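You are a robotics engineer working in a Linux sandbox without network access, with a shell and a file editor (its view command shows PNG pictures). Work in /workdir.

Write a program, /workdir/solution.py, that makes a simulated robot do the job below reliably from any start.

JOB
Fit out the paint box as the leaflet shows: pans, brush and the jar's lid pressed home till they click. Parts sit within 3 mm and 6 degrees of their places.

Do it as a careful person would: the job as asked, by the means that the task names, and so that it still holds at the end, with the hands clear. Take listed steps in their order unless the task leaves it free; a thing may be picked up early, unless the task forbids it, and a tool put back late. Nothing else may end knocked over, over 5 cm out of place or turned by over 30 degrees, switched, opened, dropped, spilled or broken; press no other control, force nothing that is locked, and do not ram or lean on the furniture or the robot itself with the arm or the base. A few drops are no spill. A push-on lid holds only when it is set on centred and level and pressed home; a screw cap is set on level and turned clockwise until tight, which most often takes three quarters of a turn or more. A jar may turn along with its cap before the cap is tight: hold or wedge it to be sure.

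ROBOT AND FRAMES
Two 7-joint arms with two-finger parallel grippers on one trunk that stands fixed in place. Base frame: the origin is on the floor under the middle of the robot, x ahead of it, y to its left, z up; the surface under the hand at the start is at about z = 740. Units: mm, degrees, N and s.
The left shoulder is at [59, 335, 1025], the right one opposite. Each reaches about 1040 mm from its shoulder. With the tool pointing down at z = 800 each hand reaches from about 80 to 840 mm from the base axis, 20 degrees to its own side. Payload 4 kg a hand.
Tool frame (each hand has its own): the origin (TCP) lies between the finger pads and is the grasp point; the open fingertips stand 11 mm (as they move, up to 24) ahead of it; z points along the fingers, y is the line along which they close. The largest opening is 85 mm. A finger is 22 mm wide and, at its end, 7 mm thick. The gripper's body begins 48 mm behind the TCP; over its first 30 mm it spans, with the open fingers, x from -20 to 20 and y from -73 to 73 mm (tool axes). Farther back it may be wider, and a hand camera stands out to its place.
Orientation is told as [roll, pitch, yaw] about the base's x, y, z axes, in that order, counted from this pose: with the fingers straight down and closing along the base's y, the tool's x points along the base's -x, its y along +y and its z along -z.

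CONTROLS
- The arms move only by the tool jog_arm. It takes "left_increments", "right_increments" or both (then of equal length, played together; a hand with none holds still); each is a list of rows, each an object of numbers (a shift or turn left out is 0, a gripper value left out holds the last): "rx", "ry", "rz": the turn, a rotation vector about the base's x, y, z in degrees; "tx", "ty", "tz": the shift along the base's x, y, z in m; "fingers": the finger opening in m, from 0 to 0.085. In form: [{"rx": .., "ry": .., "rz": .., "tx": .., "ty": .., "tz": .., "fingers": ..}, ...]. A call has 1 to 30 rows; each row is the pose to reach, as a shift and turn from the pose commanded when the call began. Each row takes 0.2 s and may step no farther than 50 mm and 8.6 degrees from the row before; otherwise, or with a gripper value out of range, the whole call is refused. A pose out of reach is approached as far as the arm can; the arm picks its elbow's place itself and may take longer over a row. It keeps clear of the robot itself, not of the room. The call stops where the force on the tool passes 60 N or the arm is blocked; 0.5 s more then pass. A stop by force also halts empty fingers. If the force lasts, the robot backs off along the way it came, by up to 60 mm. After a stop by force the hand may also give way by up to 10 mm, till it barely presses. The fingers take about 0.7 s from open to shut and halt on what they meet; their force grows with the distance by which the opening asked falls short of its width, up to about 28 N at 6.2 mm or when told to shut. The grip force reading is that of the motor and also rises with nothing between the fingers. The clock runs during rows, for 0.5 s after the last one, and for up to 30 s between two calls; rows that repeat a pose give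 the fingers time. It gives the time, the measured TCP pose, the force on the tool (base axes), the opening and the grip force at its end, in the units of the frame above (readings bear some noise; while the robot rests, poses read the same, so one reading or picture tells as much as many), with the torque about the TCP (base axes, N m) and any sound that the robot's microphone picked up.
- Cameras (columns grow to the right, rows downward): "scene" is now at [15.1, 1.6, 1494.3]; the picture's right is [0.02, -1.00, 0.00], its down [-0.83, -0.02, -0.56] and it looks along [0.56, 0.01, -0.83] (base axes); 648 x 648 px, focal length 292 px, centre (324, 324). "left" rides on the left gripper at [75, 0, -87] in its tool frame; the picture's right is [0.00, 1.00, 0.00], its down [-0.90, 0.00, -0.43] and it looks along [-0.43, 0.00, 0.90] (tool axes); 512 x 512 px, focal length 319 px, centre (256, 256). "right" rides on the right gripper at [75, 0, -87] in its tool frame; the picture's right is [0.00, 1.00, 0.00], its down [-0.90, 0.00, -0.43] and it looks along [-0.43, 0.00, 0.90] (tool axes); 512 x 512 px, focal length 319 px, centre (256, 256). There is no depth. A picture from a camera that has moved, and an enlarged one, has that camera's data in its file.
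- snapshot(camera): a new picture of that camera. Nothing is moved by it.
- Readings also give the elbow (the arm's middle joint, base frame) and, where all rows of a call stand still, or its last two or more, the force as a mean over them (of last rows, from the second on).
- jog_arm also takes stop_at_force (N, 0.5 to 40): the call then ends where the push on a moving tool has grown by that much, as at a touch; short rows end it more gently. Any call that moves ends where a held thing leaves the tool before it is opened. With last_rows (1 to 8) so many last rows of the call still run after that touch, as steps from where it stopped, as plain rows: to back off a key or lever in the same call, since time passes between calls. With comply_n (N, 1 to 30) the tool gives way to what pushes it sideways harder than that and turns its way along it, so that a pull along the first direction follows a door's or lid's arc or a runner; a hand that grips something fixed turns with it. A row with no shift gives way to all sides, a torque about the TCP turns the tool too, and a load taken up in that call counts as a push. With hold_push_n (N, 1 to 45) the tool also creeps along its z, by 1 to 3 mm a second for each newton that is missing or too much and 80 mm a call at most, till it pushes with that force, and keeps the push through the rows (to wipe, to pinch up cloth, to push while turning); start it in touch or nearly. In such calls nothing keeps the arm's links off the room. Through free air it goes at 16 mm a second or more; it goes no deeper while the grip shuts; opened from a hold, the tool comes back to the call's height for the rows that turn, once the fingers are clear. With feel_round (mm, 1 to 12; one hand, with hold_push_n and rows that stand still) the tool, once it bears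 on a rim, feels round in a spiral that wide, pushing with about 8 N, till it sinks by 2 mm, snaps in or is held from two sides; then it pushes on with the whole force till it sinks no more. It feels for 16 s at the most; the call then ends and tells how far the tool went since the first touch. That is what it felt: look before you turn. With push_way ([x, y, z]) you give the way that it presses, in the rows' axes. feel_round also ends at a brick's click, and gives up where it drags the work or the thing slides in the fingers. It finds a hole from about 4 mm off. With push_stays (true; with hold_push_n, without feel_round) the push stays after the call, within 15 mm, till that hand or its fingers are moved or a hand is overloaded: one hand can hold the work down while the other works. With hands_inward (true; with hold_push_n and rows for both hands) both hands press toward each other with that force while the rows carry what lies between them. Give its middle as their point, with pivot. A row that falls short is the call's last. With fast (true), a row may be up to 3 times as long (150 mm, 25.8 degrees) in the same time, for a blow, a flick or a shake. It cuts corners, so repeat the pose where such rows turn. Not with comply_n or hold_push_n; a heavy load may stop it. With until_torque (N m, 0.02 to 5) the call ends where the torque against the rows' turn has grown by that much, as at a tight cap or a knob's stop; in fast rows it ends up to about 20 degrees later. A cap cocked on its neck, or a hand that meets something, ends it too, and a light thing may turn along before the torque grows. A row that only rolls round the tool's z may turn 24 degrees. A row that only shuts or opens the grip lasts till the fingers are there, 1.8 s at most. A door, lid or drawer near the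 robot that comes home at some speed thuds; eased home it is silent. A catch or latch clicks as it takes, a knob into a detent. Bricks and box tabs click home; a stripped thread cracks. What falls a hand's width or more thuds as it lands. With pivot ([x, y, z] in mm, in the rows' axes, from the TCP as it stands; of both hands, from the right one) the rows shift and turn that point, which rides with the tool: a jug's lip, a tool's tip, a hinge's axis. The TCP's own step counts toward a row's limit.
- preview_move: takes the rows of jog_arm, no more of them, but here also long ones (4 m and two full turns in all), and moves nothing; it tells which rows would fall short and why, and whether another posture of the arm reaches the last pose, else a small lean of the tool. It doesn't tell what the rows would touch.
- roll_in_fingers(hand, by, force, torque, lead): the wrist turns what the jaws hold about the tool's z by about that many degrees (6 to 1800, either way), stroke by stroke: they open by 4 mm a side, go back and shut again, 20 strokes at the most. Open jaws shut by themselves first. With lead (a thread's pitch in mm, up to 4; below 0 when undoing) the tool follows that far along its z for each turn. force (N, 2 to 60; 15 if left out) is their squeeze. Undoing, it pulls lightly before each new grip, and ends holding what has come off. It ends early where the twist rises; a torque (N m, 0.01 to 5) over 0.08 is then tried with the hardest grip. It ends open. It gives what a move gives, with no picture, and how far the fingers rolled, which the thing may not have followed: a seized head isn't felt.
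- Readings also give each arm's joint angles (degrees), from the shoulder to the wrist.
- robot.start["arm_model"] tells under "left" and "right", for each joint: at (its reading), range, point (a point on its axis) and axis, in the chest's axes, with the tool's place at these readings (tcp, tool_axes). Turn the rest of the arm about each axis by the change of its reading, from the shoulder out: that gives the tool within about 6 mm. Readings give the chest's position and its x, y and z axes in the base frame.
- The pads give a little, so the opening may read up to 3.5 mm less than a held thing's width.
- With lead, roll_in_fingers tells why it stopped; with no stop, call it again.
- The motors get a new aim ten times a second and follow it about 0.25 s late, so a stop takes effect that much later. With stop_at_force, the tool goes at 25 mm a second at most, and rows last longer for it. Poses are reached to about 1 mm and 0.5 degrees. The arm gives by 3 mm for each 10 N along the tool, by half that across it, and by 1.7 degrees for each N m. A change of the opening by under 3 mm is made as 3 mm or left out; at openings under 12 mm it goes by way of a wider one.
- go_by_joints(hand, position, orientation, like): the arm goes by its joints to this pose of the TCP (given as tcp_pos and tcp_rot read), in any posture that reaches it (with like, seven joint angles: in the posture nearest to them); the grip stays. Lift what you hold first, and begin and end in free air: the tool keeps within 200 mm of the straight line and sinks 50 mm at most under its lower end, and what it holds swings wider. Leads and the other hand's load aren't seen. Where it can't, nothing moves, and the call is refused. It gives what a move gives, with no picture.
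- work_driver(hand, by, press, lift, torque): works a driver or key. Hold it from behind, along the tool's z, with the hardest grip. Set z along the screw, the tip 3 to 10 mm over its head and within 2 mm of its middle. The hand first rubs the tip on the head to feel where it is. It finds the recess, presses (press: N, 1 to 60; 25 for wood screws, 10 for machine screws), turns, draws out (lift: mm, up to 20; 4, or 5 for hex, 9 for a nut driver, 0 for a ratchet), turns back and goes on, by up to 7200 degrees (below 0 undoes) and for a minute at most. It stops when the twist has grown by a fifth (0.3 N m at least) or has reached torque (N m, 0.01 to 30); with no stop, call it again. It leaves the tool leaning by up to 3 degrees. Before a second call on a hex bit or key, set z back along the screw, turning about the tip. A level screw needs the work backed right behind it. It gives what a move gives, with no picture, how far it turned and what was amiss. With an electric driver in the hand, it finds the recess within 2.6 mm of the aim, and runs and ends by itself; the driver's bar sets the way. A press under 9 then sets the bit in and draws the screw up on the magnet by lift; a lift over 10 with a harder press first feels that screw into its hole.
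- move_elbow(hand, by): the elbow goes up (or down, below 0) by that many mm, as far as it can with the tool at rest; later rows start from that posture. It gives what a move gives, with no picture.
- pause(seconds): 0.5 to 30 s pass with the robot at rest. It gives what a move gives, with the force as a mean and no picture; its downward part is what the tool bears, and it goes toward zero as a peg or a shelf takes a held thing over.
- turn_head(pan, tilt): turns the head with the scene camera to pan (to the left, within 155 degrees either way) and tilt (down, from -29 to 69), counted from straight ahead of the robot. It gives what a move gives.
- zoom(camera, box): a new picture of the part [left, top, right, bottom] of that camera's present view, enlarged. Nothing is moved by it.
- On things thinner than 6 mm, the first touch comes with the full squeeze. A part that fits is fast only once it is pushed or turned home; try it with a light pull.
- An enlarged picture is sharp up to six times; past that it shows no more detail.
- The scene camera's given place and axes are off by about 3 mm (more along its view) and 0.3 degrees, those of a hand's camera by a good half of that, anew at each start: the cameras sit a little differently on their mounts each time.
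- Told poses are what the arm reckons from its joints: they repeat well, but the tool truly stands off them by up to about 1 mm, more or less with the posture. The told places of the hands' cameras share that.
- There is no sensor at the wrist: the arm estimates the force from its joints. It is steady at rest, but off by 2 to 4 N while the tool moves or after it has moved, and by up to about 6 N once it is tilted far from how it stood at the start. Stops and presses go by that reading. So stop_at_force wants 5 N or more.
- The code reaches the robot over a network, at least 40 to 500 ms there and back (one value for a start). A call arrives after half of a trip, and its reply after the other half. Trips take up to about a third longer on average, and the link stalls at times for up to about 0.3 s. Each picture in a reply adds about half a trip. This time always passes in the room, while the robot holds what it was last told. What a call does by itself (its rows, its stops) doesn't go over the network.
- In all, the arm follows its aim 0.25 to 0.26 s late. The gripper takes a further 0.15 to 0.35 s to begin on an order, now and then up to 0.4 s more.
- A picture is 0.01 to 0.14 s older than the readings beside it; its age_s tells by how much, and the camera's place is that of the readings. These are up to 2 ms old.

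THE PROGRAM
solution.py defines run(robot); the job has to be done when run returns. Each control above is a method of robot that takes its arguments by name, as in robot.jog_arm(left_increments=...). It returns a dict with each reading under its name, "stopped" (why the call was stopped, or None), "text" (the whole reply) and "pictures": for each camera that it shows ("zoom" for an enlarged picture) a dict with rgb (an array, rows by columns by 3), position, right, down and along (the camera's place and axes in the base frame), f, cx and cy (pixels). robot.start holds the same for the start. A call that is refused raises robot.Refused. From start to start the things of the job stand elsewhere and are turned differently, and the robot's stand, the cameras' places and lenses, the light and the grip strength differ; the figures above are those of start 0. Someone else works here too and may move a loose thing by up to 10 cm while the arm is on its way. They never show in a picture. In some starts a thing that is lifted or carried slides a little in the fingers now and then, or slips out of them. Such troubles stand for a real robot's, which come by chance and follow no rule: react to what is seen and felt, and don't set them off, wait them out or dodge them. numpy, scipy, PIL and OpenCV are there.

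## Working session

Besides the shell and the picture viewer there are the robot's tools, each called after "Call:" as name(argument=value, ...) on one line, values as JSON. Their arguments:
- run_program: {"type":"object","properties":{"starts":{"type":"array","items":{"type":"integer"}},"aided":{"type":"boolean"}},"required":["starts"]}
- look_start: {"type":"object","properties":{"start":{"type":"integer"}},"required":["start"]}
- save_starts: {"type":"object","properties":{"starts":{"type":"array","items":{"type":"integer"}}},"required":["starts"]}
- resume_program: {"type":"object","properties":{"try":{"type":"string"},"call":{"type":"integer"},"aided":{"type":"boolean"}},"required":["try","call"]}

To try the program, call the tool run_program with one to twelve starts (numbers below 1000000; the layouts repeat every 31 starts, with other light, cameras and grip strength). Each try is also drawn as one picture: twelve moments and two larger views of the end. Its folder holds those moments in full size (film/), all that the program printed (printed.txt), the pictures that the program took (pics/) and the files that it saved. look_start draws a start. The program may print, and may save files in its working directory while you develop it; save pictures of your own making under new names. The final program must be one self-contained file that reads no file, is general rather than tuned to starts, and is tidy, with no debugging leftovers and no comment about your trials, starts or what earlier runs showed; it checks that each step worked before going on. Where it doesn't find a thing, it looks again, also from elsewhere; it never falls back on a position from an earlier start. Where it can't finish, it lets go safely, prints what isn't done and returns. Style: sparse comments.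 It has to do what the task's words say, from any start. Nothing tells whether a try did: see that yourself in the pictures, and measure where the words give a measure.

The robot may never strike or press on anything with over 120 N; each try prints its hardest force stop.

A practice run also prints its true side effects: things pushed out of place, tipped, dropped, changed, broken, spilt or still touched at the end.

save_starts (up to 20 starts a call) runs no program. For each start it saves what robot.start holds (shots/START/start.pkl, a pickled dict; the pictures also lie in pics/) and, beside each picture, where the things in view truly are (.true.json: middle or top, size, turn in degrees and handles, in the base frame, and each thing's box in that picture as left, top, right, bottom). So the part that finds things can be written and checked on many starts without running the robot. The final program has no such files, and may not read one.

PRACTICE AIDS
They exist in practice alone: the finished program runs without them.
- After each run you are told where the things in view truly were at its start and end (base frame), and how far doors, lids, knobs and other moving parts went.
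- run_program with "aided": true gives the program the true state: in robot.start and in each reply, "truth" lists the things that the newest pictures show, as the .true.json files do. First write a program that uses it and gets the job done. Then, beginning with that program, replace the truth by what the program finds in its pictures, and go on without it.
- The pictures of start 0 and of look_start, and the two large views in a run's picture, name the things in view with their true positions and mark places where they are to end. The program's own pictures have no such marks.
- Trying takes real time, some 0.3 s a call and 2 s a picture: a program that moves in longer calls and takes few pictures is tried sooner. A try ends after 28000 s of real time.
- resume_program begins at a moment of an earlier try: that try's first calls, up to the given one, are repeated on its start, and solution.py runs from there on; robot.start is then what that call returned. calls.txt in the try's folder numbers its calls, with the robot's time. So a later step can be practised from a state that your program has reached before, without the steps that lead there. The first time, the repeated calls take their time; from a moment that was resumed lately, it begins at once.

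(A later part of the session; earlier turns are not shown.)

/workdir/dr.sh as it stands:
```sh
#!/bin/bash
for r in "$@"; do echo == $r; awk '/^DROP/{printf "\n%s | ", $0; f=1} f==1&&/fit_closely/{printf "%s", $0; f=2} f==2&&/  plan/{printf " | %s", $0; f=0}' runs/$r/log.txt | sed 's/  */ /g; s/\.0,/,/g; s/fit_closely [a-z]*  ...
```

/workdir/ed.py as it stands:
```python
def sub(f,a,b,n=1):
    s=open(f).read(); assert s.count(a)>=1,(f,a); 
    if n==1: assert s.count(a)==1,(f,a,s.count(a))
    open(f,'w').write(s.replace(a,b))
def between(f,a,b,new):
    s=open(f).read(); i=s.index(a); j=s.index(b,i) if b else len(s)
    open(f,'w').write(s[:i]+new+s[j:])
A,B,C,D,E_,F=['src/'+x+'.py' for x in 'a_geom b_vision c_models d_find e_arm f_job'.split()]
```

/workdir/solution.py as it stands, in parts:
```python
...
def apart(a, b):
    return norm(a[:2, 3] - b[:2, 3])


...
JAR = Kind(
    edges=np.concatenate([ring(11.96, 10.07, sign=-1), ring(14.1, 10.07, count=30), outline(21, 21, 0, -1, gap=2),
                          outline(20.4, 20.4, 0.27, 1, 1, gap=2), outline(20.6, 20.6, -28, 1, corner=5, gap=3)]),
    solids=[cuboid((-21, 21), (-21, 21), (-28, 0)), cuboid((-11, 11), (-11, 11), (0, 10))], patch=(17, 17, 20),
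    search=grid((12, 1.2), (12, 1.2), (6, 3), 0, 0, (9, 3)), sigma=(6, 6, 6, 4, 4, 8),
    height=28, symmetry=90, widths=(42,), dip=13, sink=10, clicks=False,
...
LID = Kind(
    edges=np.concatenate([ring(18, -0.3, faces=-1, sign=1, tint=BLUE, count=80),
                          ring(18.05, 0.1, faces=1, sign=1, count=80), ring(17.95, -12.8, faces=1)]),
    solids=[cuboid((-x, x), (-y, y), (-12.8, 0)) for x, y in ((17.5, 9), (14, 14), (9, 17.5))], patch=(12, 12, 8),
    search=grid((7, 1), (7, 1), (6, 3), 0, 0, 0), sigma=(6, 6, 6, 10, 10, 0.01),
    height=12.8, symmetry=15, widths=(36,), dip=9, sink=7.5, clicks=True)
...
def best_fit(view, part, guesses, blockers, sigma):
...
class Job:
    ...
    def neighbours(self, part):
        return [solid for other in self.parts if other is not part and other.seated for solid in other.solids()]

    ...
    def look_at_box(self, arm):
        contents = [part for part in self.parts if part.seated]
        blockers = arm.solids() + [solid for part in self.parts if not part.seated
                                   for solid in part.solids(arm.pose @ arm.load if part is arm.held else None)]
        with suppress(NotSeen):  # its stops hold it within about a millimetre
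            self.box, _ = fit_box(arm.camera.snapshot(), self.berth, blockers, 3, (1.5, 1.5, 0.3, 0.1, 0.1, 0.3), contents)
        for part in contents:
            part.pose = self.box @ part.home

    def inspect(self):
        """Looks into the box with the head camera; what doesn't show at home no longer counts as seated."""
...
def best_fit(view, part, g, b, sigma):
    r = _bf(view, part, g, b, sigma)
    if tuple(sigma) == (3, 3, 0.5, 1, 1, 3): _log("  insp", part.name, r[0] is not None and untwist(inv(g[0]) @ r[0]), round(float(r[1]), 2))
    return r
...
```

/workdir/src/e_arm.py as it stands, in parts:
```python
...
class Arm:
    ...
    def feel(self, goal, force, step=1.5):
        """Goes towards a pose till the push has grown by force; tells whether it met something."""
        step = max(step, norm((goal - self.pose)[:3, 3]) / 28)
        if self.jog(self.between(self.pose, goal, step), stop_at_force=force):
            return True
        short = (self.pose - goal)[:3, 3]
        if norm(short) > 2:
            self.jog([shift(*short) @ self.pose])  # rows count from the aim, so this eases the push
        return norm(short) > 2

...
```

```bash
cd /workdir; for s in 38 55 75; do echo == $s; grep -n "isn't between" runs/021_start$s/log.txt | head -1; n=$(grep -n "isn't between" runs/021_start$s/log.txt | head -1 | cut -d: -f1); sed -n "$((n-9)),$((n+12))p" runs/021_start$s/log.txt | sed 's/  */ /g; s/\.0,/,/g; s/stop_at_force/saf/' | cut -c1-170; done
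```

```text
== 38
186:  take !! pan 4 isn't between the fingers as it should be
 #87 zoom {'camera': 'left', 'box': [185, 179, 333, 327]} 
 fit_closely pan 4 [768.34 362.67 760.19 -0.53 -0.45 127.02] q1.00 truth [769, 362, 753.0] y-143.0 t0 err [-0.59 0.68 0.19] 0.1s
 plan left lean 4.0 tcp [ 0. 1.11 15.8 ] w45 op61 yaw 217 spot None 0.0s
take ['pan 4', '']
 #88 t194 l n1 [764.8, 360.3, 811.3] [0.4, 4.5, -143.0] F [-0.5, 0, 1.9] op 60.8 
 #89 t196 l n9 {'saf': 10} [768.1, 361.9, 775.4] [0.4, 4.5, -143.0] F [-0.2, 0.8, 1.4] op 60.8 
 #90 t197 l n1 [767.2, 362, 775.8] [0, 4.9, -143.1] F [-1.4, 0.6, 0.6] op 60.8 
 #91 t199 l n1 [767.2, 362, 775.8] [0, 4.8, -143.1] F [-1.4, 0.6, 0.5] op 0.0 
 #92 t201 l n1 [767.2, 362, 775.8] [0, 4.8, -143.1] F [-1.5, 0.5, 0.6] op 61.1 
 take !! pan 4 isn't between the fingers as it should be
recover []
 #93 t203 l n2 [764.1, 359.8, 821.0] [0, 4.9, -143.1] F [-1.6, -0.3, 0.0] op 61.1 
approach ['pan 4']
 #94 t204 l n2 [759, 362.7, 890.2] [2.3, 3.2, -142.9] F [-0.3, 1.2, 0.3] op 61.1 
 #95 snapshot {'camera': 'left'} 
 find_part pan 4 [714.28 360.5 759.82 0.36 0.4 125.28] s0.37 0.3s
 find_part pan 5 [713.59 453.39 758.95 -0.31 0. 63.63] s0.36 0.2s
 plan left lean 4.0 tcp [ 0. 1.11 15.8 ] w45 op61 yaw 215 spot None 0.0s
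 #96 t206 l n3 [712, 358.4, 820.9] [-0.2, 3.4, -144.5] F [-1.1, 0, 1.3] op 61.1 
 #97 zoom {'camera': 'left', 'box': [183, 179, 331, 327]} 
 fit_closely pan 4 [714.79 360.47 760.13 -0.29 -0.28 125.09] q1.00 truth [715, 360, 753.0] y-145.0 t0 err [-0.18 0.48 0.13] 0.2s
 plan left lean 4.0 tcp [ 0. 1.11 15.8 ] w45 op61 yaw 215 spot None 0.0s
== 55
76:  take !! pan 1 isn't between the fingers as it should be
 #22 zoom {'camera': 'left', 'box': [178, 179, 330, 331]} 
 fit_closely pan 1 [623.12 165.59 760.1 0.18 0.14 -5.65] q1.00 truth [619, 167, 753.0] y-96.0 t0 err [ 4.11 -1.38 0.1 ] 0.1s
 plan left lean 0.0 tcp [ 0. 0. 15.09] w45 op61 yaw 84 spot None 0.0s
take ['pan 1', '']
 #23 t77 l n1 [623.1, 165.6, 809.9] [-0.2, -0.1, 84.4] F [0.1, 0.1, 0.9] op 61.1 
 #24 t79 l n9 {'saf': 10} [622.8, 165.6, 774.6] [0.2, 0, 84.4] F [-0.7, 0.6, 1.0] op 61.1 
 #25 t80 l n1 [624.2, 165.6, 775.7] [0.2, 0, 84.4] F [-0.6, 0.5, 0.7] op 61.1 
 #26 t81 l n1 [624.1, 165.6, 775.5] [0.2, 0, 84.4] F [-0.5, 0.5, 0.7] op 0.0 
 #27 t83 l n1 [624.1, 165.6, 775.5] [0.2, 0, 84.4] F [-0.5, 0.6, 0.6] op 61.1 
 take !! pan 1 isn't between the fingers as it should be
recover []
 #28 t84 l n2 [623.9, 165.7, 821.6] [0.1, 0, 84.4] F [1.1, 0.7, 0.3] op 61.1 
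approach ['pan 1']
 #29 t85 l n2 [623.1, 165.8, 889.2] [0.1, 0, 84.4] F [-1.2, 0.8, 0.1] op 61.1 
 #30 snapshot {'camera': 'left'} 
 find_part pan 1 [565.25 203.41 759.92 0.58 -0.92 167.96] s0.55 0.3s
 plan left lean 0.0 tcp [ 0. 0. 15.09] w45 op61 yaw 78 spot None 0.0s
 #31 t87 l n3 [565.2, 202.6, 820.7] [0.4, -0.6, 78.1] F [-0.7, -0.3, 0.8] op 61.1 
 #32 zoom {'camera': 'left', 'box': [178, 180, 331, 333]} 
 fit_closely pan 1 [565.67 203.04 760.09 0.13 -0.51 167.89] q1.00 truth [565, 202, 753.0] y-102.0 t0 err [0.66 1.08 0.09] 0.1s
 plan left lean 0.0 tcp [ 0. 0. 15.09] w45 op61 yaw 78 spot None 0.0s
take ['pan 1', '']
== 75
356:  take !! pan 8 isn't between the fingers as it should be
 #191 t377 r n3 [514, -2.3, 819.7] [0.1, 0.4, -89.9] F [0.1, 1, 0.9] op 60.7 
 #192 zoom {'camera': 'right', 'box': [180, 174, 333, 327]} 
 fit_closely pan 8 [514.73 -14.25 759.6 -0.04 0.02 1.23] q0.98 truth [516, -20, 753.0] y-90.0 t0 err [-1.27 5.75 -0.4 ] 0.2s
 plan right lean 0.0 tcp [ 0. 0. 15.09] w45 op61 yaw -89 spot None 0.0s
take ['pan 8', '']
 #193 t378 r n1 [514.3, -13.7, 809.8] [0.1, 0.5, -88.9] F [-0.2, 1.5, 1.3] op 60.7 
 #194 t381 r n9 {'saf': 10} [514.9, -14.8, 774.4] [0, -0.4, -88.6] F [-0.2, 0.6, -0.5] op 60.7 
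 #195 t383 r n1 [515, -15, 774.9] [0, -0.4, -88.6] F [-0.2, 0.6, -0.5] op 0.0 
 #196 t385 r n1 [515, -15, 774.9] [0, -0.4, -88.6] F [-0.1, 0.6, -0.7] op 61.1 
 take !! pan 8 isn't between the fingers as it should be
recover []
 #197 t386 r n2 [514.6, -14.1, 819.4] [0, -0.3, -88.6] F [0, 0.3, 0.6] op 61.1 
approach ['pan 8']
 #198 t387 r n3 [515.3, -14.3, 889.9] [-0.1, 0.1, -88.6] F [-0.4, 0.6, -0.1] op 61.1 
 #199 snapshot {'camera': 'right'} 
 find_part pan 8 [522.38 -71.33 758.99 0.22 -0.06 -6.19] s0.41 0.3s
 plan right lean 0.0 tcp [ 0. 0. 15.09] w45 op61 yaw -96 spot None 0.0s
 #200 t390 r n3 [522.1, -71.2, 817.8] [0, 0.1, -96.1] F [-1.2, 1.1, 0.5] op 61.1 
 #201 zoom {'camera': 'right', 'box': [181, 175, 336, 330]} 
 fit_closely pan 8 [521.68 -69.93 759.81 0.17 0.28 -6.33] q0.98 truth [522, -70, 753.0] y-96.0 t0 err [-0.36 0.09 -0.19] 0.2s
 plan right lean 0.0 tcp [ 0. 0. 15.09] w45 op61 yaw -96 spot None 0.0s
take ['pan 8', '']
```

```bash
cd /workdir; export OMP_NUM_THREADS=1; python3 - <<'E'
from ed import *
sub(F, """        for part in contents:
            pose, share = best_fit(view, part, [box @ part.home], self.neighbours(part), (3, 3, 0.5, 1, 1, 3))
            part.seated = share > 0.5 and apart(pose, box @ part.home) < 3
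""", """        for part in reversed(contents):
            if part.kind is JAR and any(other.kind is LID and other.seated for other in contents):
                continue  # hidden by the lid that it bears
            pose, share = best_fit(view, part, [box @ part.home], self.neighbours(part), (3, 3, 0.5, 1, 1, 3))
            part.seated = share > 0.5 and apart(pose, box @ part.home) < 3
""")
E
python3 build.py; python3 -m pyflakes solution.py 2>&1 | head; wc -l solution.py; cat build.py
```

```text
1359 lines
python3.13: No module named pyflakes
1359 solution.py
import glob,sys
s=''.join(open(f).read() for f in sorted(glob.glob('/workdir/src/[a-z]_*.py')))
for f in sys.argv[1:]: s+=open(f).read()
compile(s,'solution.py','exec');open('/workdir/solution.py','w').write(s);print(len(s.splitlines()),'lines')
```

Call:
run_program(starts=[116,117,120,122,100,101,102,103,104,105])

```text
start 116: the program ran to its end; ended at 484 s after 259 calls; force stops 0; side effects: none; picture: runs/022_start116/film.png
truly, at the start (base frame, mm): mixing dish middle [736.0, -298.0, 754.0], turned -115.0 degrees; water jar middle [618.0, -244.0, 765.0], turned -57.0 degrees; paint pan middle [761.0, 89.0, 753.0], turned 89.0 degrees; paint pan middle [744.0, 148.0, 753.0], turned -19.0 degrees; paint pan middle [519.0, -40.0, 753.0], turned 110.0 degrees; paint pan middle [794.0, 332.0, 751.0], turned 70.0 degrees; paint pan middle [675.0, 347.0, 752.0], turned -151.0 degrees; paint pan middle [592.0, 348.0, 752.0], turned -7.0 degrees; paint pan middle [785.0, 263.0, 753.0], turned -98.0 degrees; paint pan middle [531.0, 64.0, 753.0], turned 158.0 degrees; jar lid middle [650.0, -322.0, 752.0], turned 116.0 degrees; travel brush middle [537.0, -300.0, 758.0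], turned -90.0 degrees; paint parts board middle [623.0, -40.0, 749.0], turned -90.0 degrees; paint box middle [643.0, -40.0, 753.0], turned -90.0 degrees; teal stitched napkin middle [586.0, 552.0, 741.0], its own corners [[718.0, 431.0, 741.0], [709.0, 675.0, 742.0], [462.0, 668.0, 741.0], [471.0, 424.0, 743.0]], 100% lying open; paint box leaflet middle [893.0, -40.0, 873.0], turned -90.0 degrees
truly, at the end (base frame, mm): mixing dish middle [627.0, 23.0, 758.0], turned -90.0 degrees; water jar middle [618.0, -134.0, 769.0], turned 0.0 degrees; paint pan middle [685.0, 76.0, 757.0], turned 90.0 degrees; paint pan middle [685.0, 43.0, 757.0], turned -90.0 degrees; paint pan middle [685.0, 10.0, 757.0], turned 90.0 degrees; paint pan middle [686.0, -23.0, 757.0], turned -89.0 degrees; paint pan middle [686.0, -56.0, 757.0], turned 90.0 degrees; paint pan middle [686.0, -89.0, 757.0], turned -90.0 degrees; paint pan middle [686.0, -122.0, 757.0], turned 90.0 degrees; paint pan middle [686.0, -155.0, 757.0], turned 90.0 degrees; jar lid middle [618.0, -134.0, 787.0], turned 86.0 degrees; travel brush middle [586.0, -1.0, 758.0], turned -90.0 degrees; teal stitched napkin middle [586.0, 552.0, 741.0], its own corners [[718.0, 431.0, 741.0], [709.0, 675.0, 742.0], [462.0, 668.0, 741.0], [471.0, 424.0, 743.0]], 100% lying open
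The paint box is fitted out.

start 117: the program ran to its end; ended at 521 s after 271 calls; force stops 0; side effects: none; picture: runs/022_start117/film.png
truly, at the start (base frame, mm): mixing dish middle [680.0, -365.0, 754.0], turned -91.0 degrees; water jar middle [726.0, -247.0, 765.0], turned -50.0 degrees; paint pan middle [628.0, 161.0, 753.0], turned -96.0 degrees; paint pan middle [754.0, 106.0, 753.0], turned -174.0 degrees; paint pan middle [604.0, 371.0, 747.0], turned 149.0 degrees; paint pan middle [787.0, 228.0, 752.0], turned 115.0 degrees; paint pan middle [687.0, 335.0, 753.0], turned 18.0 degrees; paint pan middle [526.0, -25.0, 753.0], turned -150.0 degrees; paint pan middle [746.0, 309.0, 753.0], turned 167.0 degrees; paint pan middle [468.0, 288.0, 753.0], turned 17.0 degrees; jar lid middle [600.0, -415.0, 752.0], turned -68.0 degrees; travel brush middle [537.0, -300.0, 758.0], turned -90.0 degrees; teal stitched napkin middle [586.0, 552.0, 741.0], its own corners [[718.0, 430.0, 741.0], [709.0, 674.0, 742.0], [463.0, 668.0, 741.0], [471.0, 424.0, 743.0]], 100% lying open; paint parts board middle [623.0, -40.0, 749.0], turned -90.0 degrees; paint box middle [643.0, -40.0, 753.0], turned -90.0 degrees
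truly, at the end (base frame, mm): mixing dish middle [627.0, 22.0, 758.0], turned -90.0 degrees; water jar middle [617.0, -135.0, 769.0], turned 0.0 degrees; paint pan middle [685.0, 75.0, 757.0], turned -90.0 degrees; paint pan middle [685.0, 42.0, 757.0], turned 90.0 degrees; paint pan middle [685.0, 9.0, 757.0], turned 90.0 degrees; paint pan middle [685.0, -24.0, 757.0], turned 90.0 degrees; paint pan middle [685.0, -57.0, 757.0], turned -90.0 degrees; paint pan middle [685.0, -90.0, 757.0], turned -90.0 degrees; paint pan middle [685.0, -123.0, 757.0], turned 90.0 degrees; paint pan middle [685.0, -156.0, 757.0], turned 90.0 degrees; jar lid middle [617.0, -135.0, 787.0], turned -35.0 degrees; travel brush middle [586.0, -2.0, 758.0], turned -90.0 degrees; teal stitched napkin middle [586.0, 552.0, 741.0], its own corners [[718.0, 430.0, 741.0], [709.0, 674.0, 742.0], [463.0, 668.0, 741.0], [471.0, 424.0, 743.0]], 100% lying open
pan 1: pan 1 isn't where it was
The paint box is fitted out.

start 120: the program ran to its end; ended at 534 s after 249 calls; force stops 0; side effects: none; picture: runs/022_start120/film.png
truly, at the start (base frame, mm): mixing dish middle [637.0, -330.0, 753.0], turned -154.0 degrees; water jar middle [722.0, -128.0, 765.0], turned -116.0 degrees; paint pan middle [608.0, 265.0, 753.0], turned 159.0 degrees; paint pan middle [757.0, 234.0, 753.0], turned 115.0 degrees; paint pan middle [466.0, 398.0, 753.0], turned -107.0 degrees; paint pan middle [734.0, 432.0, 753.0], turned -112.0 degrees; paint pan middle [506.0, 293.0, 753.0], turned -22.0 degrees; paint pan middle [630.0, 369.0, 753.0], turned -167.0 degrees; paint pan middle [749.0, 322.0, 753.0], turned 172.0 degrees; paint pan middle [494.0, 99.0, 753.0], turned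 170.0 degrees; jar lid middle [618.0, -184.0, 752.0], turned -165.0 degrees; travel brush middle [537.0, -200.0, 758.0], turned -90.0 degrees; paint parts board middle [623.0, 60.0, 749.0], turned -90.0 degrees; paint box middle [643.0, 60.0, 753.0], turned -90.0 degrees; teal stitched napkin middle [586.0, 652.0, 741.0], its own corners [[718.0, 530.0, 741.0], [709.0, 774.0, 742.0], [463.0, 768.0, 741.0], [471.0, 524.0, 743.0]], 100% lying open
truly, at the end (base frame, mm): mixing dish middle [627.0, 121.0, 758.0], turned -90.0 degrees; water jar middle [617.0, -35.0, 769.0], turned -90.0 degrees; paint pan middle [685.0, 175.0, 757.0], turned 90.0 degrees; paint pan middle [685.0, 142.0, 757.0], turned 90.0 degrees; paint pan middle [685.0, 109.0, 757.0], turned -90.0 degrees; paint pan middle [685.0, 76.0, 757.0], turned -90.0 degrees; paint pan middle [685.0, 43.0, 757.0], turned -90.0 degrees; paint pan middle [685.0, 10.0, 757.0], turned 90.0 degrees; paint pan middle [685.0, -23.0, 757.0], turned 90.0 degrees; paint pan middle [685.0, -56.0, 757.0], turned 90.0 degrees; jar lid middle [617.0, -35.0, 787.0], turned -58.0 degrees; travel brush middle [586.0, 97.0, 758.0], turned -90.0 degrees; teal stitched napkin middle [586.0, 652.0, 741.0], its own corners [[718.0, 530.0, 741.0], [709.0, 774.0, 742.0], [463.0, 768.0, 741.0], [471.0, 524.0, 743.0]], 100% lying open
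The paint box is fitted out.

start 122: the program ran to its end; ended at 594 s after 298 calls; force stops 0; side effects: none; picture: runs/022_start122/film.png
truly, at the start (base frame, mm): mixing dish middle [778.0, -345.0, 754.0], turned 175.0 degrees; water jar middle [608.0, -295.0, 765.0], turned -104.0 degrees; paint pan middle [740.0, 106.0, 753.0], turned 100.0 degrees; paint pan middle [748.0, -22.0, 753.0], turned 175.0 degrees; paint pan middle [580.0, 302.0, 751.0], turned -37.0 degrees; paint pan middle [772.0, 175.0, 753.0], turned 160.0 degrees; paint pan middle [554.0, 218.0, 753.0], turned -1.0 degrees; paint pan middle [485.0, 1.0, 753.0], turned 66.0 degrees; paint pan middle [763.0, 298.0, 752.0], turned 61.0 degrees; paint pan middle [493.0, 190.0, 753.0], turned 18.0 degrees; jar lid middle [618.0, -421.0, 752.0], turned 75.0 degrees; travel brush middle [537.0, -350.0, 758.0], turned -90.0 degrees; paint parts board middle [623.0, -90.0, 749.0], turned -90.0 degrees; paint box middle [643.0, -90.0, 753.0], turned -90.0 degrees; teal stitched napkin middle [586.0, 502.0, 741.0], its own corners [[718.0, 381.0, 741.0], [709.0, 625.0, 742.0], [462.0, 618.0, 741.0], [471.0, 374.0, 743.0]], 100% lying open; paint box leaflet middle [893.0, -90.0, 873.0], turned -90.0 degrees
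truly, at the end (base frame, mm): mixing dish middle [628.0, -27.0, 758.0], turned -90.0 degrees; water jar middle [618.0, -184.0, 769.0], turned -90.0 degrees; paint pan middle [686.0, 26.0, 757.0], turned 90.0 degrees; paint pan middle [686.0, -7.0, 757.0], turned -90.0 degrees; paint pan middle [686.0, -40.0, 757.0], turned -90.0 degrees; paint pan middle [686.0, -73.0, 757.0], turned 90.0 degrees; paint pan middle [686.0, -106.0, 757.0], turned -90.0 degrees; paint pan middle [686.0, -139.0, 757.0], turned 90.0 degrees; paint pan middle [686.0, -172.0, 757.0], turned -90.0 degrees; paint pan middle [686.0, -205.0, 757.0], turned 90.0 degrees; jar lid middle [618.0, -184.0, 787.0], turned 150.0 degrees; travel brush middle [587.0, -51.0, 758.0], turned -90.0 degrees; teal stitched napkin middle [586.0, 502.0, 741.0], its own corners [[718.0, 381.0, 741.0], [709.0, 625.0, 742.0], [462.0, 618.0, 741.0], [471.0, 374.0, 743.0]], 100% lying open
mixing dish: the part slipped out of the fingers
mixing dish: mixing dish isn't between the fingers as it should be
The paint box is fitted out.

start 100: the program ran to its end; ended at 506 s after 270 calls; force stops 0; side effects: none; picture: runs/022_start100/film.png
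truly, at the start (base frame, mm): mixing dish middle [775.0, -270.0, 754.0], turned -110.0 degrees; water jar middle [702.0, -140.0, 765.0], turned 125.0 degrees; paint pan middle [710.0, 254.0, 753.0], turned 163.0 degrees; paint pan middle [806.0, 156.0, 753.0], turned -78.0 degrees; paint pan middle [515.0, 346.0, 753.0], turned -49.0 degrees; paint pan middle [769.0, 362.0, 753.0], turned -143.0 degrees; paint pan middle [714.0, 452.0, 751.0], turned -22.0 degrees; paint pan middle [656.0, 450.0, 751.0], turned -101.0 degrees; paint pan middle [838.0, 384.0, 752.0], turned -143.0 degrees; paint pan middle [544.0, 199.0, 753.0], turned 116.0 degrees; jar lid middle [632.0, -293.0, 752.0], turned 140.0 degrees; travel brush middle [587.0, -200.0, 758.0], turned -90.0 degrees; paint parts board middle [673.0, 60.0, 749.0], turned -90.0 degrees; paint box middle [693.0, 60.0, 753.0], turned -90.0 degrees; teal stitched napkin middle [636.0, 652.0, 741.0], its own corners [[768.0, 530.0, 741.0], [759.0, 774.0, 742.0], [513.0, 768.0, 741.0], [521.0, 524.0, 743.0]], 100% lying open
truly, at the end (base frame, mm): mixing dish middle [678.0, 123.0, 758.0], turned -90.0 degrees; water jar middle [669.0, -34.0, 769.0], turned -180.0 degrees; paint pan middle [736.0, 176.0, 757.0], turned 90.0 degrees; paint pan middle [736.0, 143.0, 757.0], turned -90.0 degrees; paint pan middle [736.0, 110.0, 757.0], turned -90.0 degrees; paint pan middle [736.0, 77.0, 757.0], turned 90.0 degrees; paint pan middle [736.0, 44.0, 757.0], turned -90.0 degrees; paint pan middle [736.0, 11.0, 757.0], turned -90.0 degrees; paint pan middle [736.0, -22.0, 757.0], turned 90.0 degrees; paint pan middle [736.0, -55.0, 757.0], turned 90.0 degrees; jar lid middle [669.0, -34.0, 787.0], turned 110.0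 degrees; travel brush middle [637.0, 98.0, 758.0], turned -90.0 degrees; teal stitched napkin middle [636.0, 652.0, 741.0], its own corners [[768.0, 530.0, 741.0], [759.0, 774.0, 742.0], [513.0, 768.0, 741.0], [521.0, 524.0, 743.0]], 100% lying open
pan 5: the fingers met something above pan 5
The paint box is fitted out.

start 101: the program ran to its end; ended at 507 s after 253 calls; force stops 0; side effects: none; picture: runs/022_start101/film.png
truly, at the start (base frame, mm): mixing dish middle [732.0, -215.0, 754.0], turned 88.0 degrees; water jar middle [643.0, -198.0, 765.0], turned 166.0 degrees; paint pan middle [755.0, 189.0, 753.0], turned 157.0 degrees; paint pan middle [759.0, 85.0, 753.0], turned 147.0 degrees; paint pan middle [538.0, -43.0, 753.0], turned -6.0 degrees; paint pan middle [724.0, 373.0, 753.0], turned 83.0 degrees; paint pan middle [467.0, 167.0, 753.0], turned 41.0 degrees; paint pan middle [578.0, 316.0, 753.0], turned -157.0 degrees; paint pan middle [756.0, 303.0, 753.0], turned 57.0 degrees; paint pan middle [465.0, 264.0, 753.0], turned -52.0 degrees; jar lid middle [588.0, -363.0, 752.0], turned 69.0 degrees; travel brush middle [537.0, -250.0, 758.0], turned -90.0 degrees; teal stitched napkin middle [586.0, 602.0, 741.0], its own corners [[718.0, 480.0, 741.0], [709.0, 724.0, 742.0], [463.0, 718.0, 741.0], [471.0, 474.0, 743.0]], 100% lying open; paint parts board middle [623.0, 10.0, 749.0], turned -90.0 degrees; paint box middle [643.0, 10.0, 753.0], turned -90.0 degrees
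truly, at the end (base frame, mm): mixing dish middle [628.0, 72.0, 758.0], turned 90.0 degrees; water jar middle [617.0, -85.0, 769.0], turned -90.0 degrees; paint pan middle [686.0, 125.0, 757.0], turned 90.0 degrees; paint pan middle [686.0, 92.0, 757.0], turned 90.0 degrees; paint pan middle [686.0, 59.0, 757.0], turned -90.0 degrees; paint pan middle [686.0, 26.0, 757.0], turned 90.0 degrees; paint pan middle [686.0, -7.0, 757.0], turned 90.0 degrees; paint pan middle [686.0, -40.0, 757.0], turned 90.0 degrees; paint pan middle [686.0, -73.0, 757.0], turned -90.0 degrees; paint pan middle [686.0, -106.0, 757.0], turned -90.0 degrees; jar lid middle [617.0, -85.0, 787.0], turned 39.0 degrees; travel brush middle [587.0, 48.0, 758.0], turned -90.0 degrees; teal stitched napkin middle [586.0, 602.0, 741.0], its own corners [[718.0, 480.0, 741.0], [709.0, 724.0, 742.0], [463.0, 718.0, 741.0], [471.0, 474.0, 743.0]], 100% lying open
mixing dish: the part slipped out of the fingers
The paint box is fitted out.

start 102: the program ran to its end; ended at 487 s after 246 calls; force stops 0; side effects: none; picture: runs/022_start102/film.png
truly, at the start (base frame, mm): mixing dish middle [797.0, -249.0, 753.0], turned 133.0 degrees; water jar middle [619.0, -120.0, 765.0], turned 104.0 degrees; paint pan middle [672.0, 269.0, 753.0], turned -102.0 degrees; paint pan middle [733.0, 256.0, 753.0], turned 94.0 degrees; paint pan middle [585.0, 455.0, 751.0], turned 134.0 degrees; paint pan middle [797.0, 368.0, 751.0], turned 80.0 degrees; paint pan middle [485.0, 325.0, 753.0], turned -147.0 degrees; paint pan middle [527.0, 161.0, 753.0], turned -43.0 degrees; paint pan middle [774.0, 448.0, 752.0], turned 135.0 degrees; paint pan middle [519.0, 89.0, 753.0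], turned 16.0 degrees; jar lid middle [699.0, -289.0, 752.0], turned -81.0 degrees; travel brush middle [537.0, -200.0, 758.0], turned -90.0 degrees; teal stitched napkin middle [586.0, 652.0, 741.0], its own corners [[718.0, 531.0, 741.0], [709.0, 775.0, 742.0], [462.0, 768.0, 741.0], [471.0, 524.0, 743.0]], 100% lying open; paint parts board middle [623.0, 60.0, 749.0], turned -90.0 degrees; paint box middle [643.0, 60.0, 753.0], turned -90.0 degrees
truly, at the end (base frame, mm): mixing dish middle [629.0, 122.0, 758.0], turned -90.0 degrees; water jar middle [619.0, -35.0, 769.0], turned 180.0 degrees; paint pan middle [686.0, 175.0, 757.0], turned -90.0 degrees; paint pan middle [686.0, 142.0, 757.0], turned 90.0 degrees; paint pan middle [686.0, 109.0, 757.0], turned 90.0 degrees; paint pan middle [686.0, 76.0, 757.0], turned -90.0 degrees; paint pan middle [686.0, 43.0, 757.0], turned 90.0 degrees; paint pan middle [686.0, 10.0, 757.0], turned -90.0 degrees; paint pan middle [686.0, -23.0, 757.0], turned 90.0 degrees; paint pan middle [686.0, -56.0, 757.0], turned 90.0 degrees; jar lid middle [619.0, -35.0, 787.0], turned -111.0 degrees; travel brush middle [587.0, 98.0, 758.0], turned -90.0 degrees; teal stitched napkin middle [586.0, 652.0, 741.0], its own corners [[718.0, 531.0, 741.0], [709.0, 775.0, 742.0], [462.0, 768.0, 741.0], [471.0, 524.0, 743.0]], 100% lying open
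The paint box is fitted out.

start 103: the program ran to its end; ended at 467 s after 272 calls; force stops 0; side effects: none; picture: runs/022_start103/film.png
truly, at the start (base frame, mm): mixing dish middle [799.0, -329.0, 753.0], turned 9.0 degrees; water jar middle [698.0, -237.0, 765.0], turned 44.0 degrees; paint pan middle [628.0, 161.0, 753.0], turned -96.0 degrees; paint pan middle [688.0, 171.0, 753.0], turned -6.0 degrees; paint pan middle [475.0, 351.0, 751.0], turned -138.0 degrees; paint pan middle [743.0, 349.0, 751.0], turned 59.0 degrees; paint pan middle [661.0, 303.0, 753.0], turned 75.0 degrees; paint pan middle [498.0, 278.0, 753.0], turned -15.0 degrees; paint pan middle [788.0, 211.0, 752.0], turned -119.0 degrees; paint pan middle [607.0, 382.0, 747.0], turned 74.0 degrees; jar lid middle [617.0, -364.0, 752.0], turned 31.0 degrees; travel brush middle [537.0, -300.0, 758.0], turned -90.0 degrees; paint parts board middle [623.0, -40.0, 749.0], turned -90.0 degrees; paint box middle [643.0, -40.0, 753.0], turned -90.0 degrees; teal stitched napkin middle [586.0, 552.0, 741.0], its own corners [[718.0, 431.0, 741.0], [709.0, 675.0, 742.0], [462.0, 668.0, 741.0], [471.0, 424.0, 743.0]], 100% lying open
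truly, at the end (base frame, mm): mixing dish middle [627.0, 21.0, 758.0], turned 90.0 degrees; water jar middle [616.0, -135.0, 769.0], turned 0.0 degrees; paint pan middle [685.0, 75.0, 757.0], turned -90.0 degrees; paint pan middle [685.0, 42.0, 757.0], turned -90.0 degrees; paint pan middle [685.0, 9.0, 757.0], turned 90.0 degrees; paint pan middle [685.0, -24.0, 757.0], turned 90.0 degrees; paint pan middle [685.0, -57.0, 757.0], turned 90.0 degrees; paint pan middle [685.0, -90.0, 757.0], turned -90.0 degrees; paint pan middle [685.0, -123.0, 757.0], turned 90.0 degrees; paint pan middle [685.0, -156.0, 757.0], turned 90.0 degrees; jar lid middle [616.0, -135.0, 787.0], turned 137.0 degrees; travel brush middle [586.0, -2.0, 758.0], turned -90.0 degrees; teal stitched napkin middle [586.0, 552.0, 741.0], its own corners [[718.0, 431.0, 741.0], [709.0, 675.0, 742.0], [462.0, 668.0, 741.0], [471.0, 424.0, 743.0]], 100% lying open
pan 8: pan 8 isn't between the fingers as it should be
The paint box is fitted out.

start 104: the program ran to its end; ended at 417 s after 245 calls; force stops 0; side effects: none; picture: runs/022_start104/film.png
truly, at the start (base frame, mm): mixing dish middle [709.0, -397.0, 754.0], turned 1.0 degrees; water jar middle [628.0, -243.0, 765.0], turned 115.0 degrees; paint pan middle [650.0, 174.0, 753.0], turned -1.0 degrees; paint pan middle [746.0, 174.0, 753.0], turned -96.0 degrees; paint pan middle [468.0, 86.0, 753.0], turned -152.0 degrees; paint pan middle [759.0, 292.0, 753.0], turned 151.0 degrees; paint pan middle [654.0, 236.0, 753.0], turned -25.0 degrees; paint pan middle [484.0, 310.0, 753.0], turned 87.0 degrees; paint pan middle [718.0, 223.0, 753.0], turned -83.0 degrees; paint pan middle [586.0, 359.0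, 750.0], turned 72.0 degrees; jar lid middle [652.0, -329.0, 752.0], turned 115.0 degrees; travel brush middle [537.0, -300.0, 758.0], turned -90.0 degrees; paint parts board middle [623.0, -40.0, 749.0], turned -90.0 degrees; paint box middle [643.0, -40.0, 753.0], turned -90.0 degrees; paint box leaflet middle [897.0, -20.0, 873.0], turned -90.0 degrees; teal stitched napkin middle [586.0, 552.0, 741.0], its own corners [[718.0, 430.0, 741.0], [709.0, 674.0, 742.0], [463.0, 668.0, 741.0], [471.0, 424.0, 743.0]], 100% lying open
truly, at the end (base frame, mm): mixing dish middle [629.0, 22.0, 758.0], turned 90.0 degrees; water jar middle [618.0, -135.0, 769.0], turned 180.0 degrees; paint pan middle [686.0, 75.0, 757.0], turned -90.0 degrees; paint pan middle [686.0, 42.0, 757.0], turned -90.0 degrees; paint pan middle [686.0, 9.0, 757.0], turned -90.0 degrees; paint pan middle [686.0, -24.0, 757.0], turned 90.0 degrees; paint pan middle [686.0, -57.0, 757.0], turned -90.0 degrees; paint pan middle [686.0, -90.0, 757.0], turned 90.0 degrees; paint pan middle [686.0, -123.0, 757.0], turned -90.0 degrees; paint pan middle [686.0, -156.0, 757.0], turned 90.0 degrees; jar lid middle [618.0, -135.0, 786.0], turned -140.0 degrees; travel brush middle [587.0, -3.0, 758.0], turned -90.0 degrees; teal stitched napkin middle [586.0, 552.0, 741.0], its own corners [[718.0, 430.0, 741.0], [709.0, 674.0, 742.0], [463.0, 668.0, 741.0], [471.0, 424.0, 743.0]], 100% lying open
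The paint box is fitted out.

start 105: the program ran to its end; ended at 460 s after 254 calls; force stops 0; side effects: none; picture: runs/022_start105/film.png
truly, at the start (base frame, mm): mixing dish middle [718.0, -295.0, 754.0], turned -94.0 degrees; water jar middle [628.0, -255.0, 765.0], turned -80.0 degrees; paint pan middle [691.0, 152.0, 753.0], turned 22.0 degrees; paint pan middle [747.0, 104.0, 753.0], turned 12.0 degrees; paint pan middle [705.0, 398.0, 747.0], turned -115.0 degrees; paint pan middle [755.0, 323.0, 753.0], turned 92.0 degrees; paint pan middle [607.0, 317.0, 753.0], turned 127.0 degrees; paint pan middle [689.0, 217.0, 753.0], turned -53.0 degrees; paint pan middle [750.0, 200.0, 753.0], turned -154.0 degrees; paint pan middle [546.0, 133.0, 753.0], turned 66.0 degrees; jar lid middle [682.0, -398.0, 752.0], turned 76.0 degrees; travel brush middle [537.0, -300.0, 758.0], turned -90.0 degrees; paint parts board middle [623.0, -40.0, 749.0], turned -90.0 degrees; paint box middle [643.0, -40.0, 753.0], turned -90.0 degrees; paint box leaflet middle [896.0, -50.0, 873.0], turned -90.0 degrees
truly, at the end (base frame, mm): mixing dish middle [627.0, 21.0, 758.0], turned -90.0 degrees; water jar middle [618.0, -135.0, 769.0], turned -90.0 degrees; paint pan middle [686.0, 75.0, 757.0], turned -90.0 degrees; paint pan middle [686.0, 42.0, 757.0], turned -90.0 degrees; paint pan middle [686.0, 9.0, 757.0], turned -90.0 degrees; paint pan middle [686.0, -24.0, 757.0], turned 90.0 degrees; paint pan middle [686.0, -57.0, 757.0], turned 90.0 degrees; paint pan middle [686.0, -90.0, 757.0], turned -90.0 degrees; paint pan middle [686.0, -123.0, 757.0], turned 90.0 degrees; paint pan middle [686.0, -156.0, 757.0], turned 90.0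 degrees; jar lid middle [618.0, -135.0, 787.0], turned 149.0 degrees; travel brush middle [587.0, -3.0, 758.0], turned -90.0 degrees; teal stitched napkin middle [586.0, 552.0, 741.0], its own corners [[718.0, 431.0, 741.0], [709.0, 675.0, 742.0], [462.0, 668.0, 741.0], [471.0, 424.0, 743.0]], 100% lying open
pan 1: the part slipped out of the fingers
pan 1: the fingers met something above pan 1
The paint box is fitted out.
```

View /workdir/runs/022_start104/film.png

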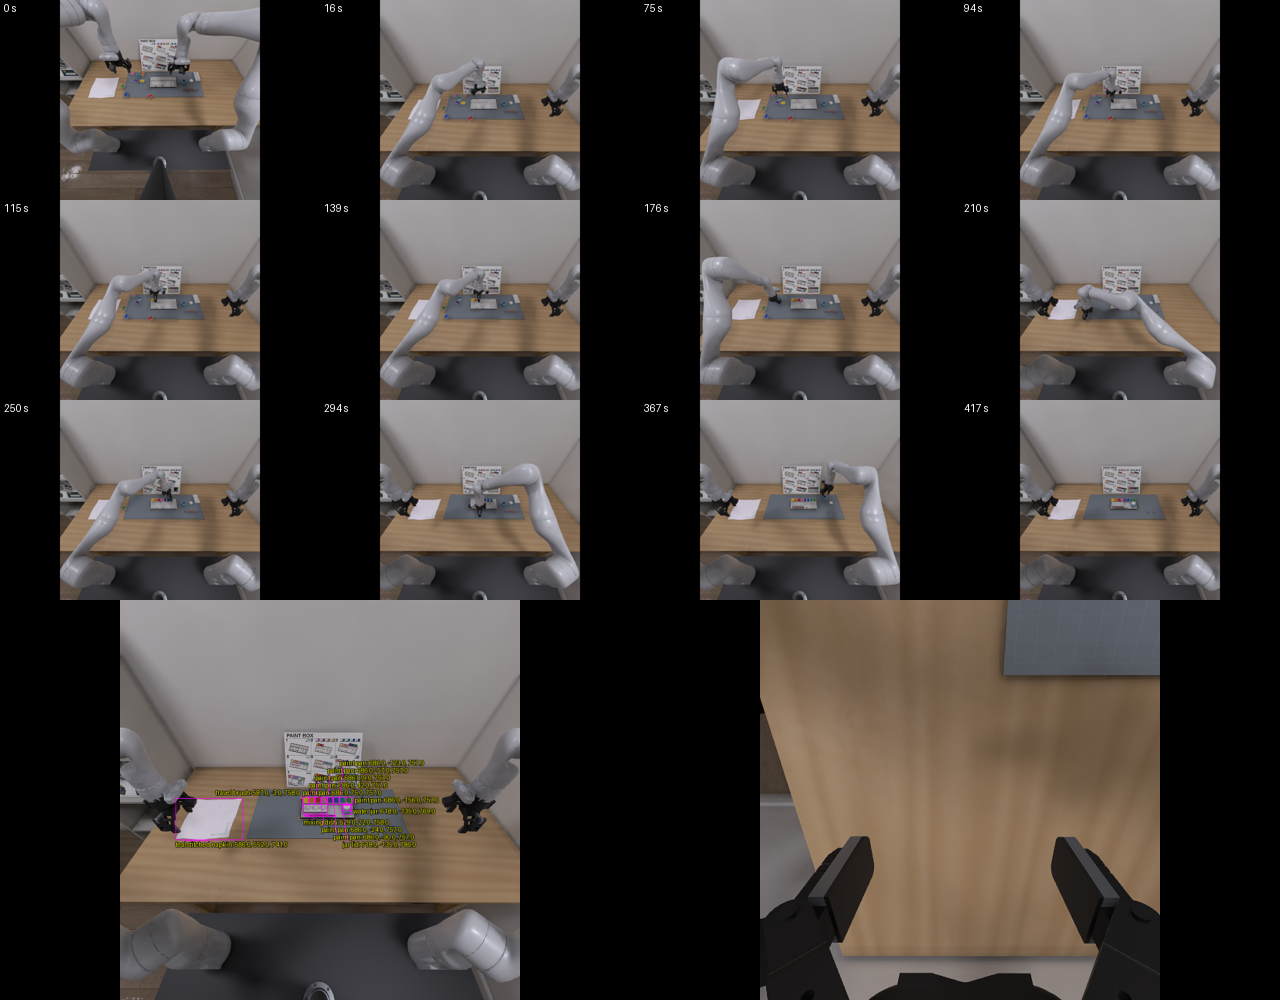

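```bash
cd /workdir; ls runs/022_start104 runs/022_start104/film runs/022_start104/pics | head -90 | tr '\n' ' '; grep -c . runs/022_start104/calls.txt; tail -5 runs/022_start104/calls.txt | cut -c1-200; cp solution.py final_022.py; cp -r src src_022
```

```text
runs/022_start104: calls.txt film film.png pics printed.txt solution.py  runs/022_start104/film: 00_0s.png 01_16s.png 02_75s.png 03_94s.png 04_115s.png 05_139s.png 06_176s.png 07_210s.png 08_250s.png 09_294s.png 10_367s.png 11_417s.png  runs/022_start104/pics: 000_left.json 000_left.png 000_right.json 000_right.png 000_scene.json 000_scene.png 005_scene.json 005_scene.png 006_zoom.json 006_zoom.png 007_zoom.json 007_zoom.png 010_left.json 010_left.png 013_left.json 013_left.png 017_right.json 017_right.png 020_right.json 020_right.png 022_zoom.json 022_zoom.png 023_zoom.json 023_zoom.png 026_left.json 026_left.png 028_zoom.json 028_zoom.png 035_left.json 035_left.png 036_zoom.json 036_zoom.png 043_left.json 043_left.png 044_zoom.json 044_zoom.png 046_left.json 046_left.png 049_zoom.json 049_zoom.png 055_left.json 055_left.png 056_zoom.json 056_zoom.png 063_left.json 063_left.png 064_zoom.json 064_zoom.png 066_left.json 066_left.png 069_zoom.json 069_zoom.png 076_left.json 076_left.png 077_zoom.json 077_zoom.png 084_left.json 084_left.png 085_zoom.json 085_zoom.png 087_left.json 087_left.png 090_zoom.json 090_zoom.png 097_left.json 097_left.png 098_zoom.json 245
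241 411.6 s jog_arm
242 411.7 s snapshot
243 412.1 s zoom
244 416.3 s jog_arm
245 416.4 s zoom
```

```bash
cd /workdir; cat > ends.py <<'E'
import sys,glob
from PIL import Image, ImageDraw
run=sys.argv[1]; ds=sorted(glob.glob(f'runs/{run}_start*'))
W,H=420,250; cols=3; rows=(len(ds)+cols-1)//cols
im=Image.new('RGB',(W*cols,H*rows))
for i,d in enumerate(ds):
    p=sorted(glob.glob(d+'/pics/*_zoom.png'))[-1]; a=Image.open(p); w,h=a.size
    a=a.crop((0,int(h*0.2),w,int(h*0.8))).resize((W,H)); ImageDraw.Draw(a).text((4,4),d.split('start')[1],fill=(255,255,0)); im.paste(a,(i%cols*W,i//cols*H))
im.save('v/ends.png')
E
python3 ends.py 022; python3 -c "
from PIL import Image
a=Image.open('runs/022_start104/pics/007_zoom.png'); print(a.size); a.resize((1000,1000),Image.LANCZOS).save('v/leaf.png')"
```

```text
(648, 648)
```

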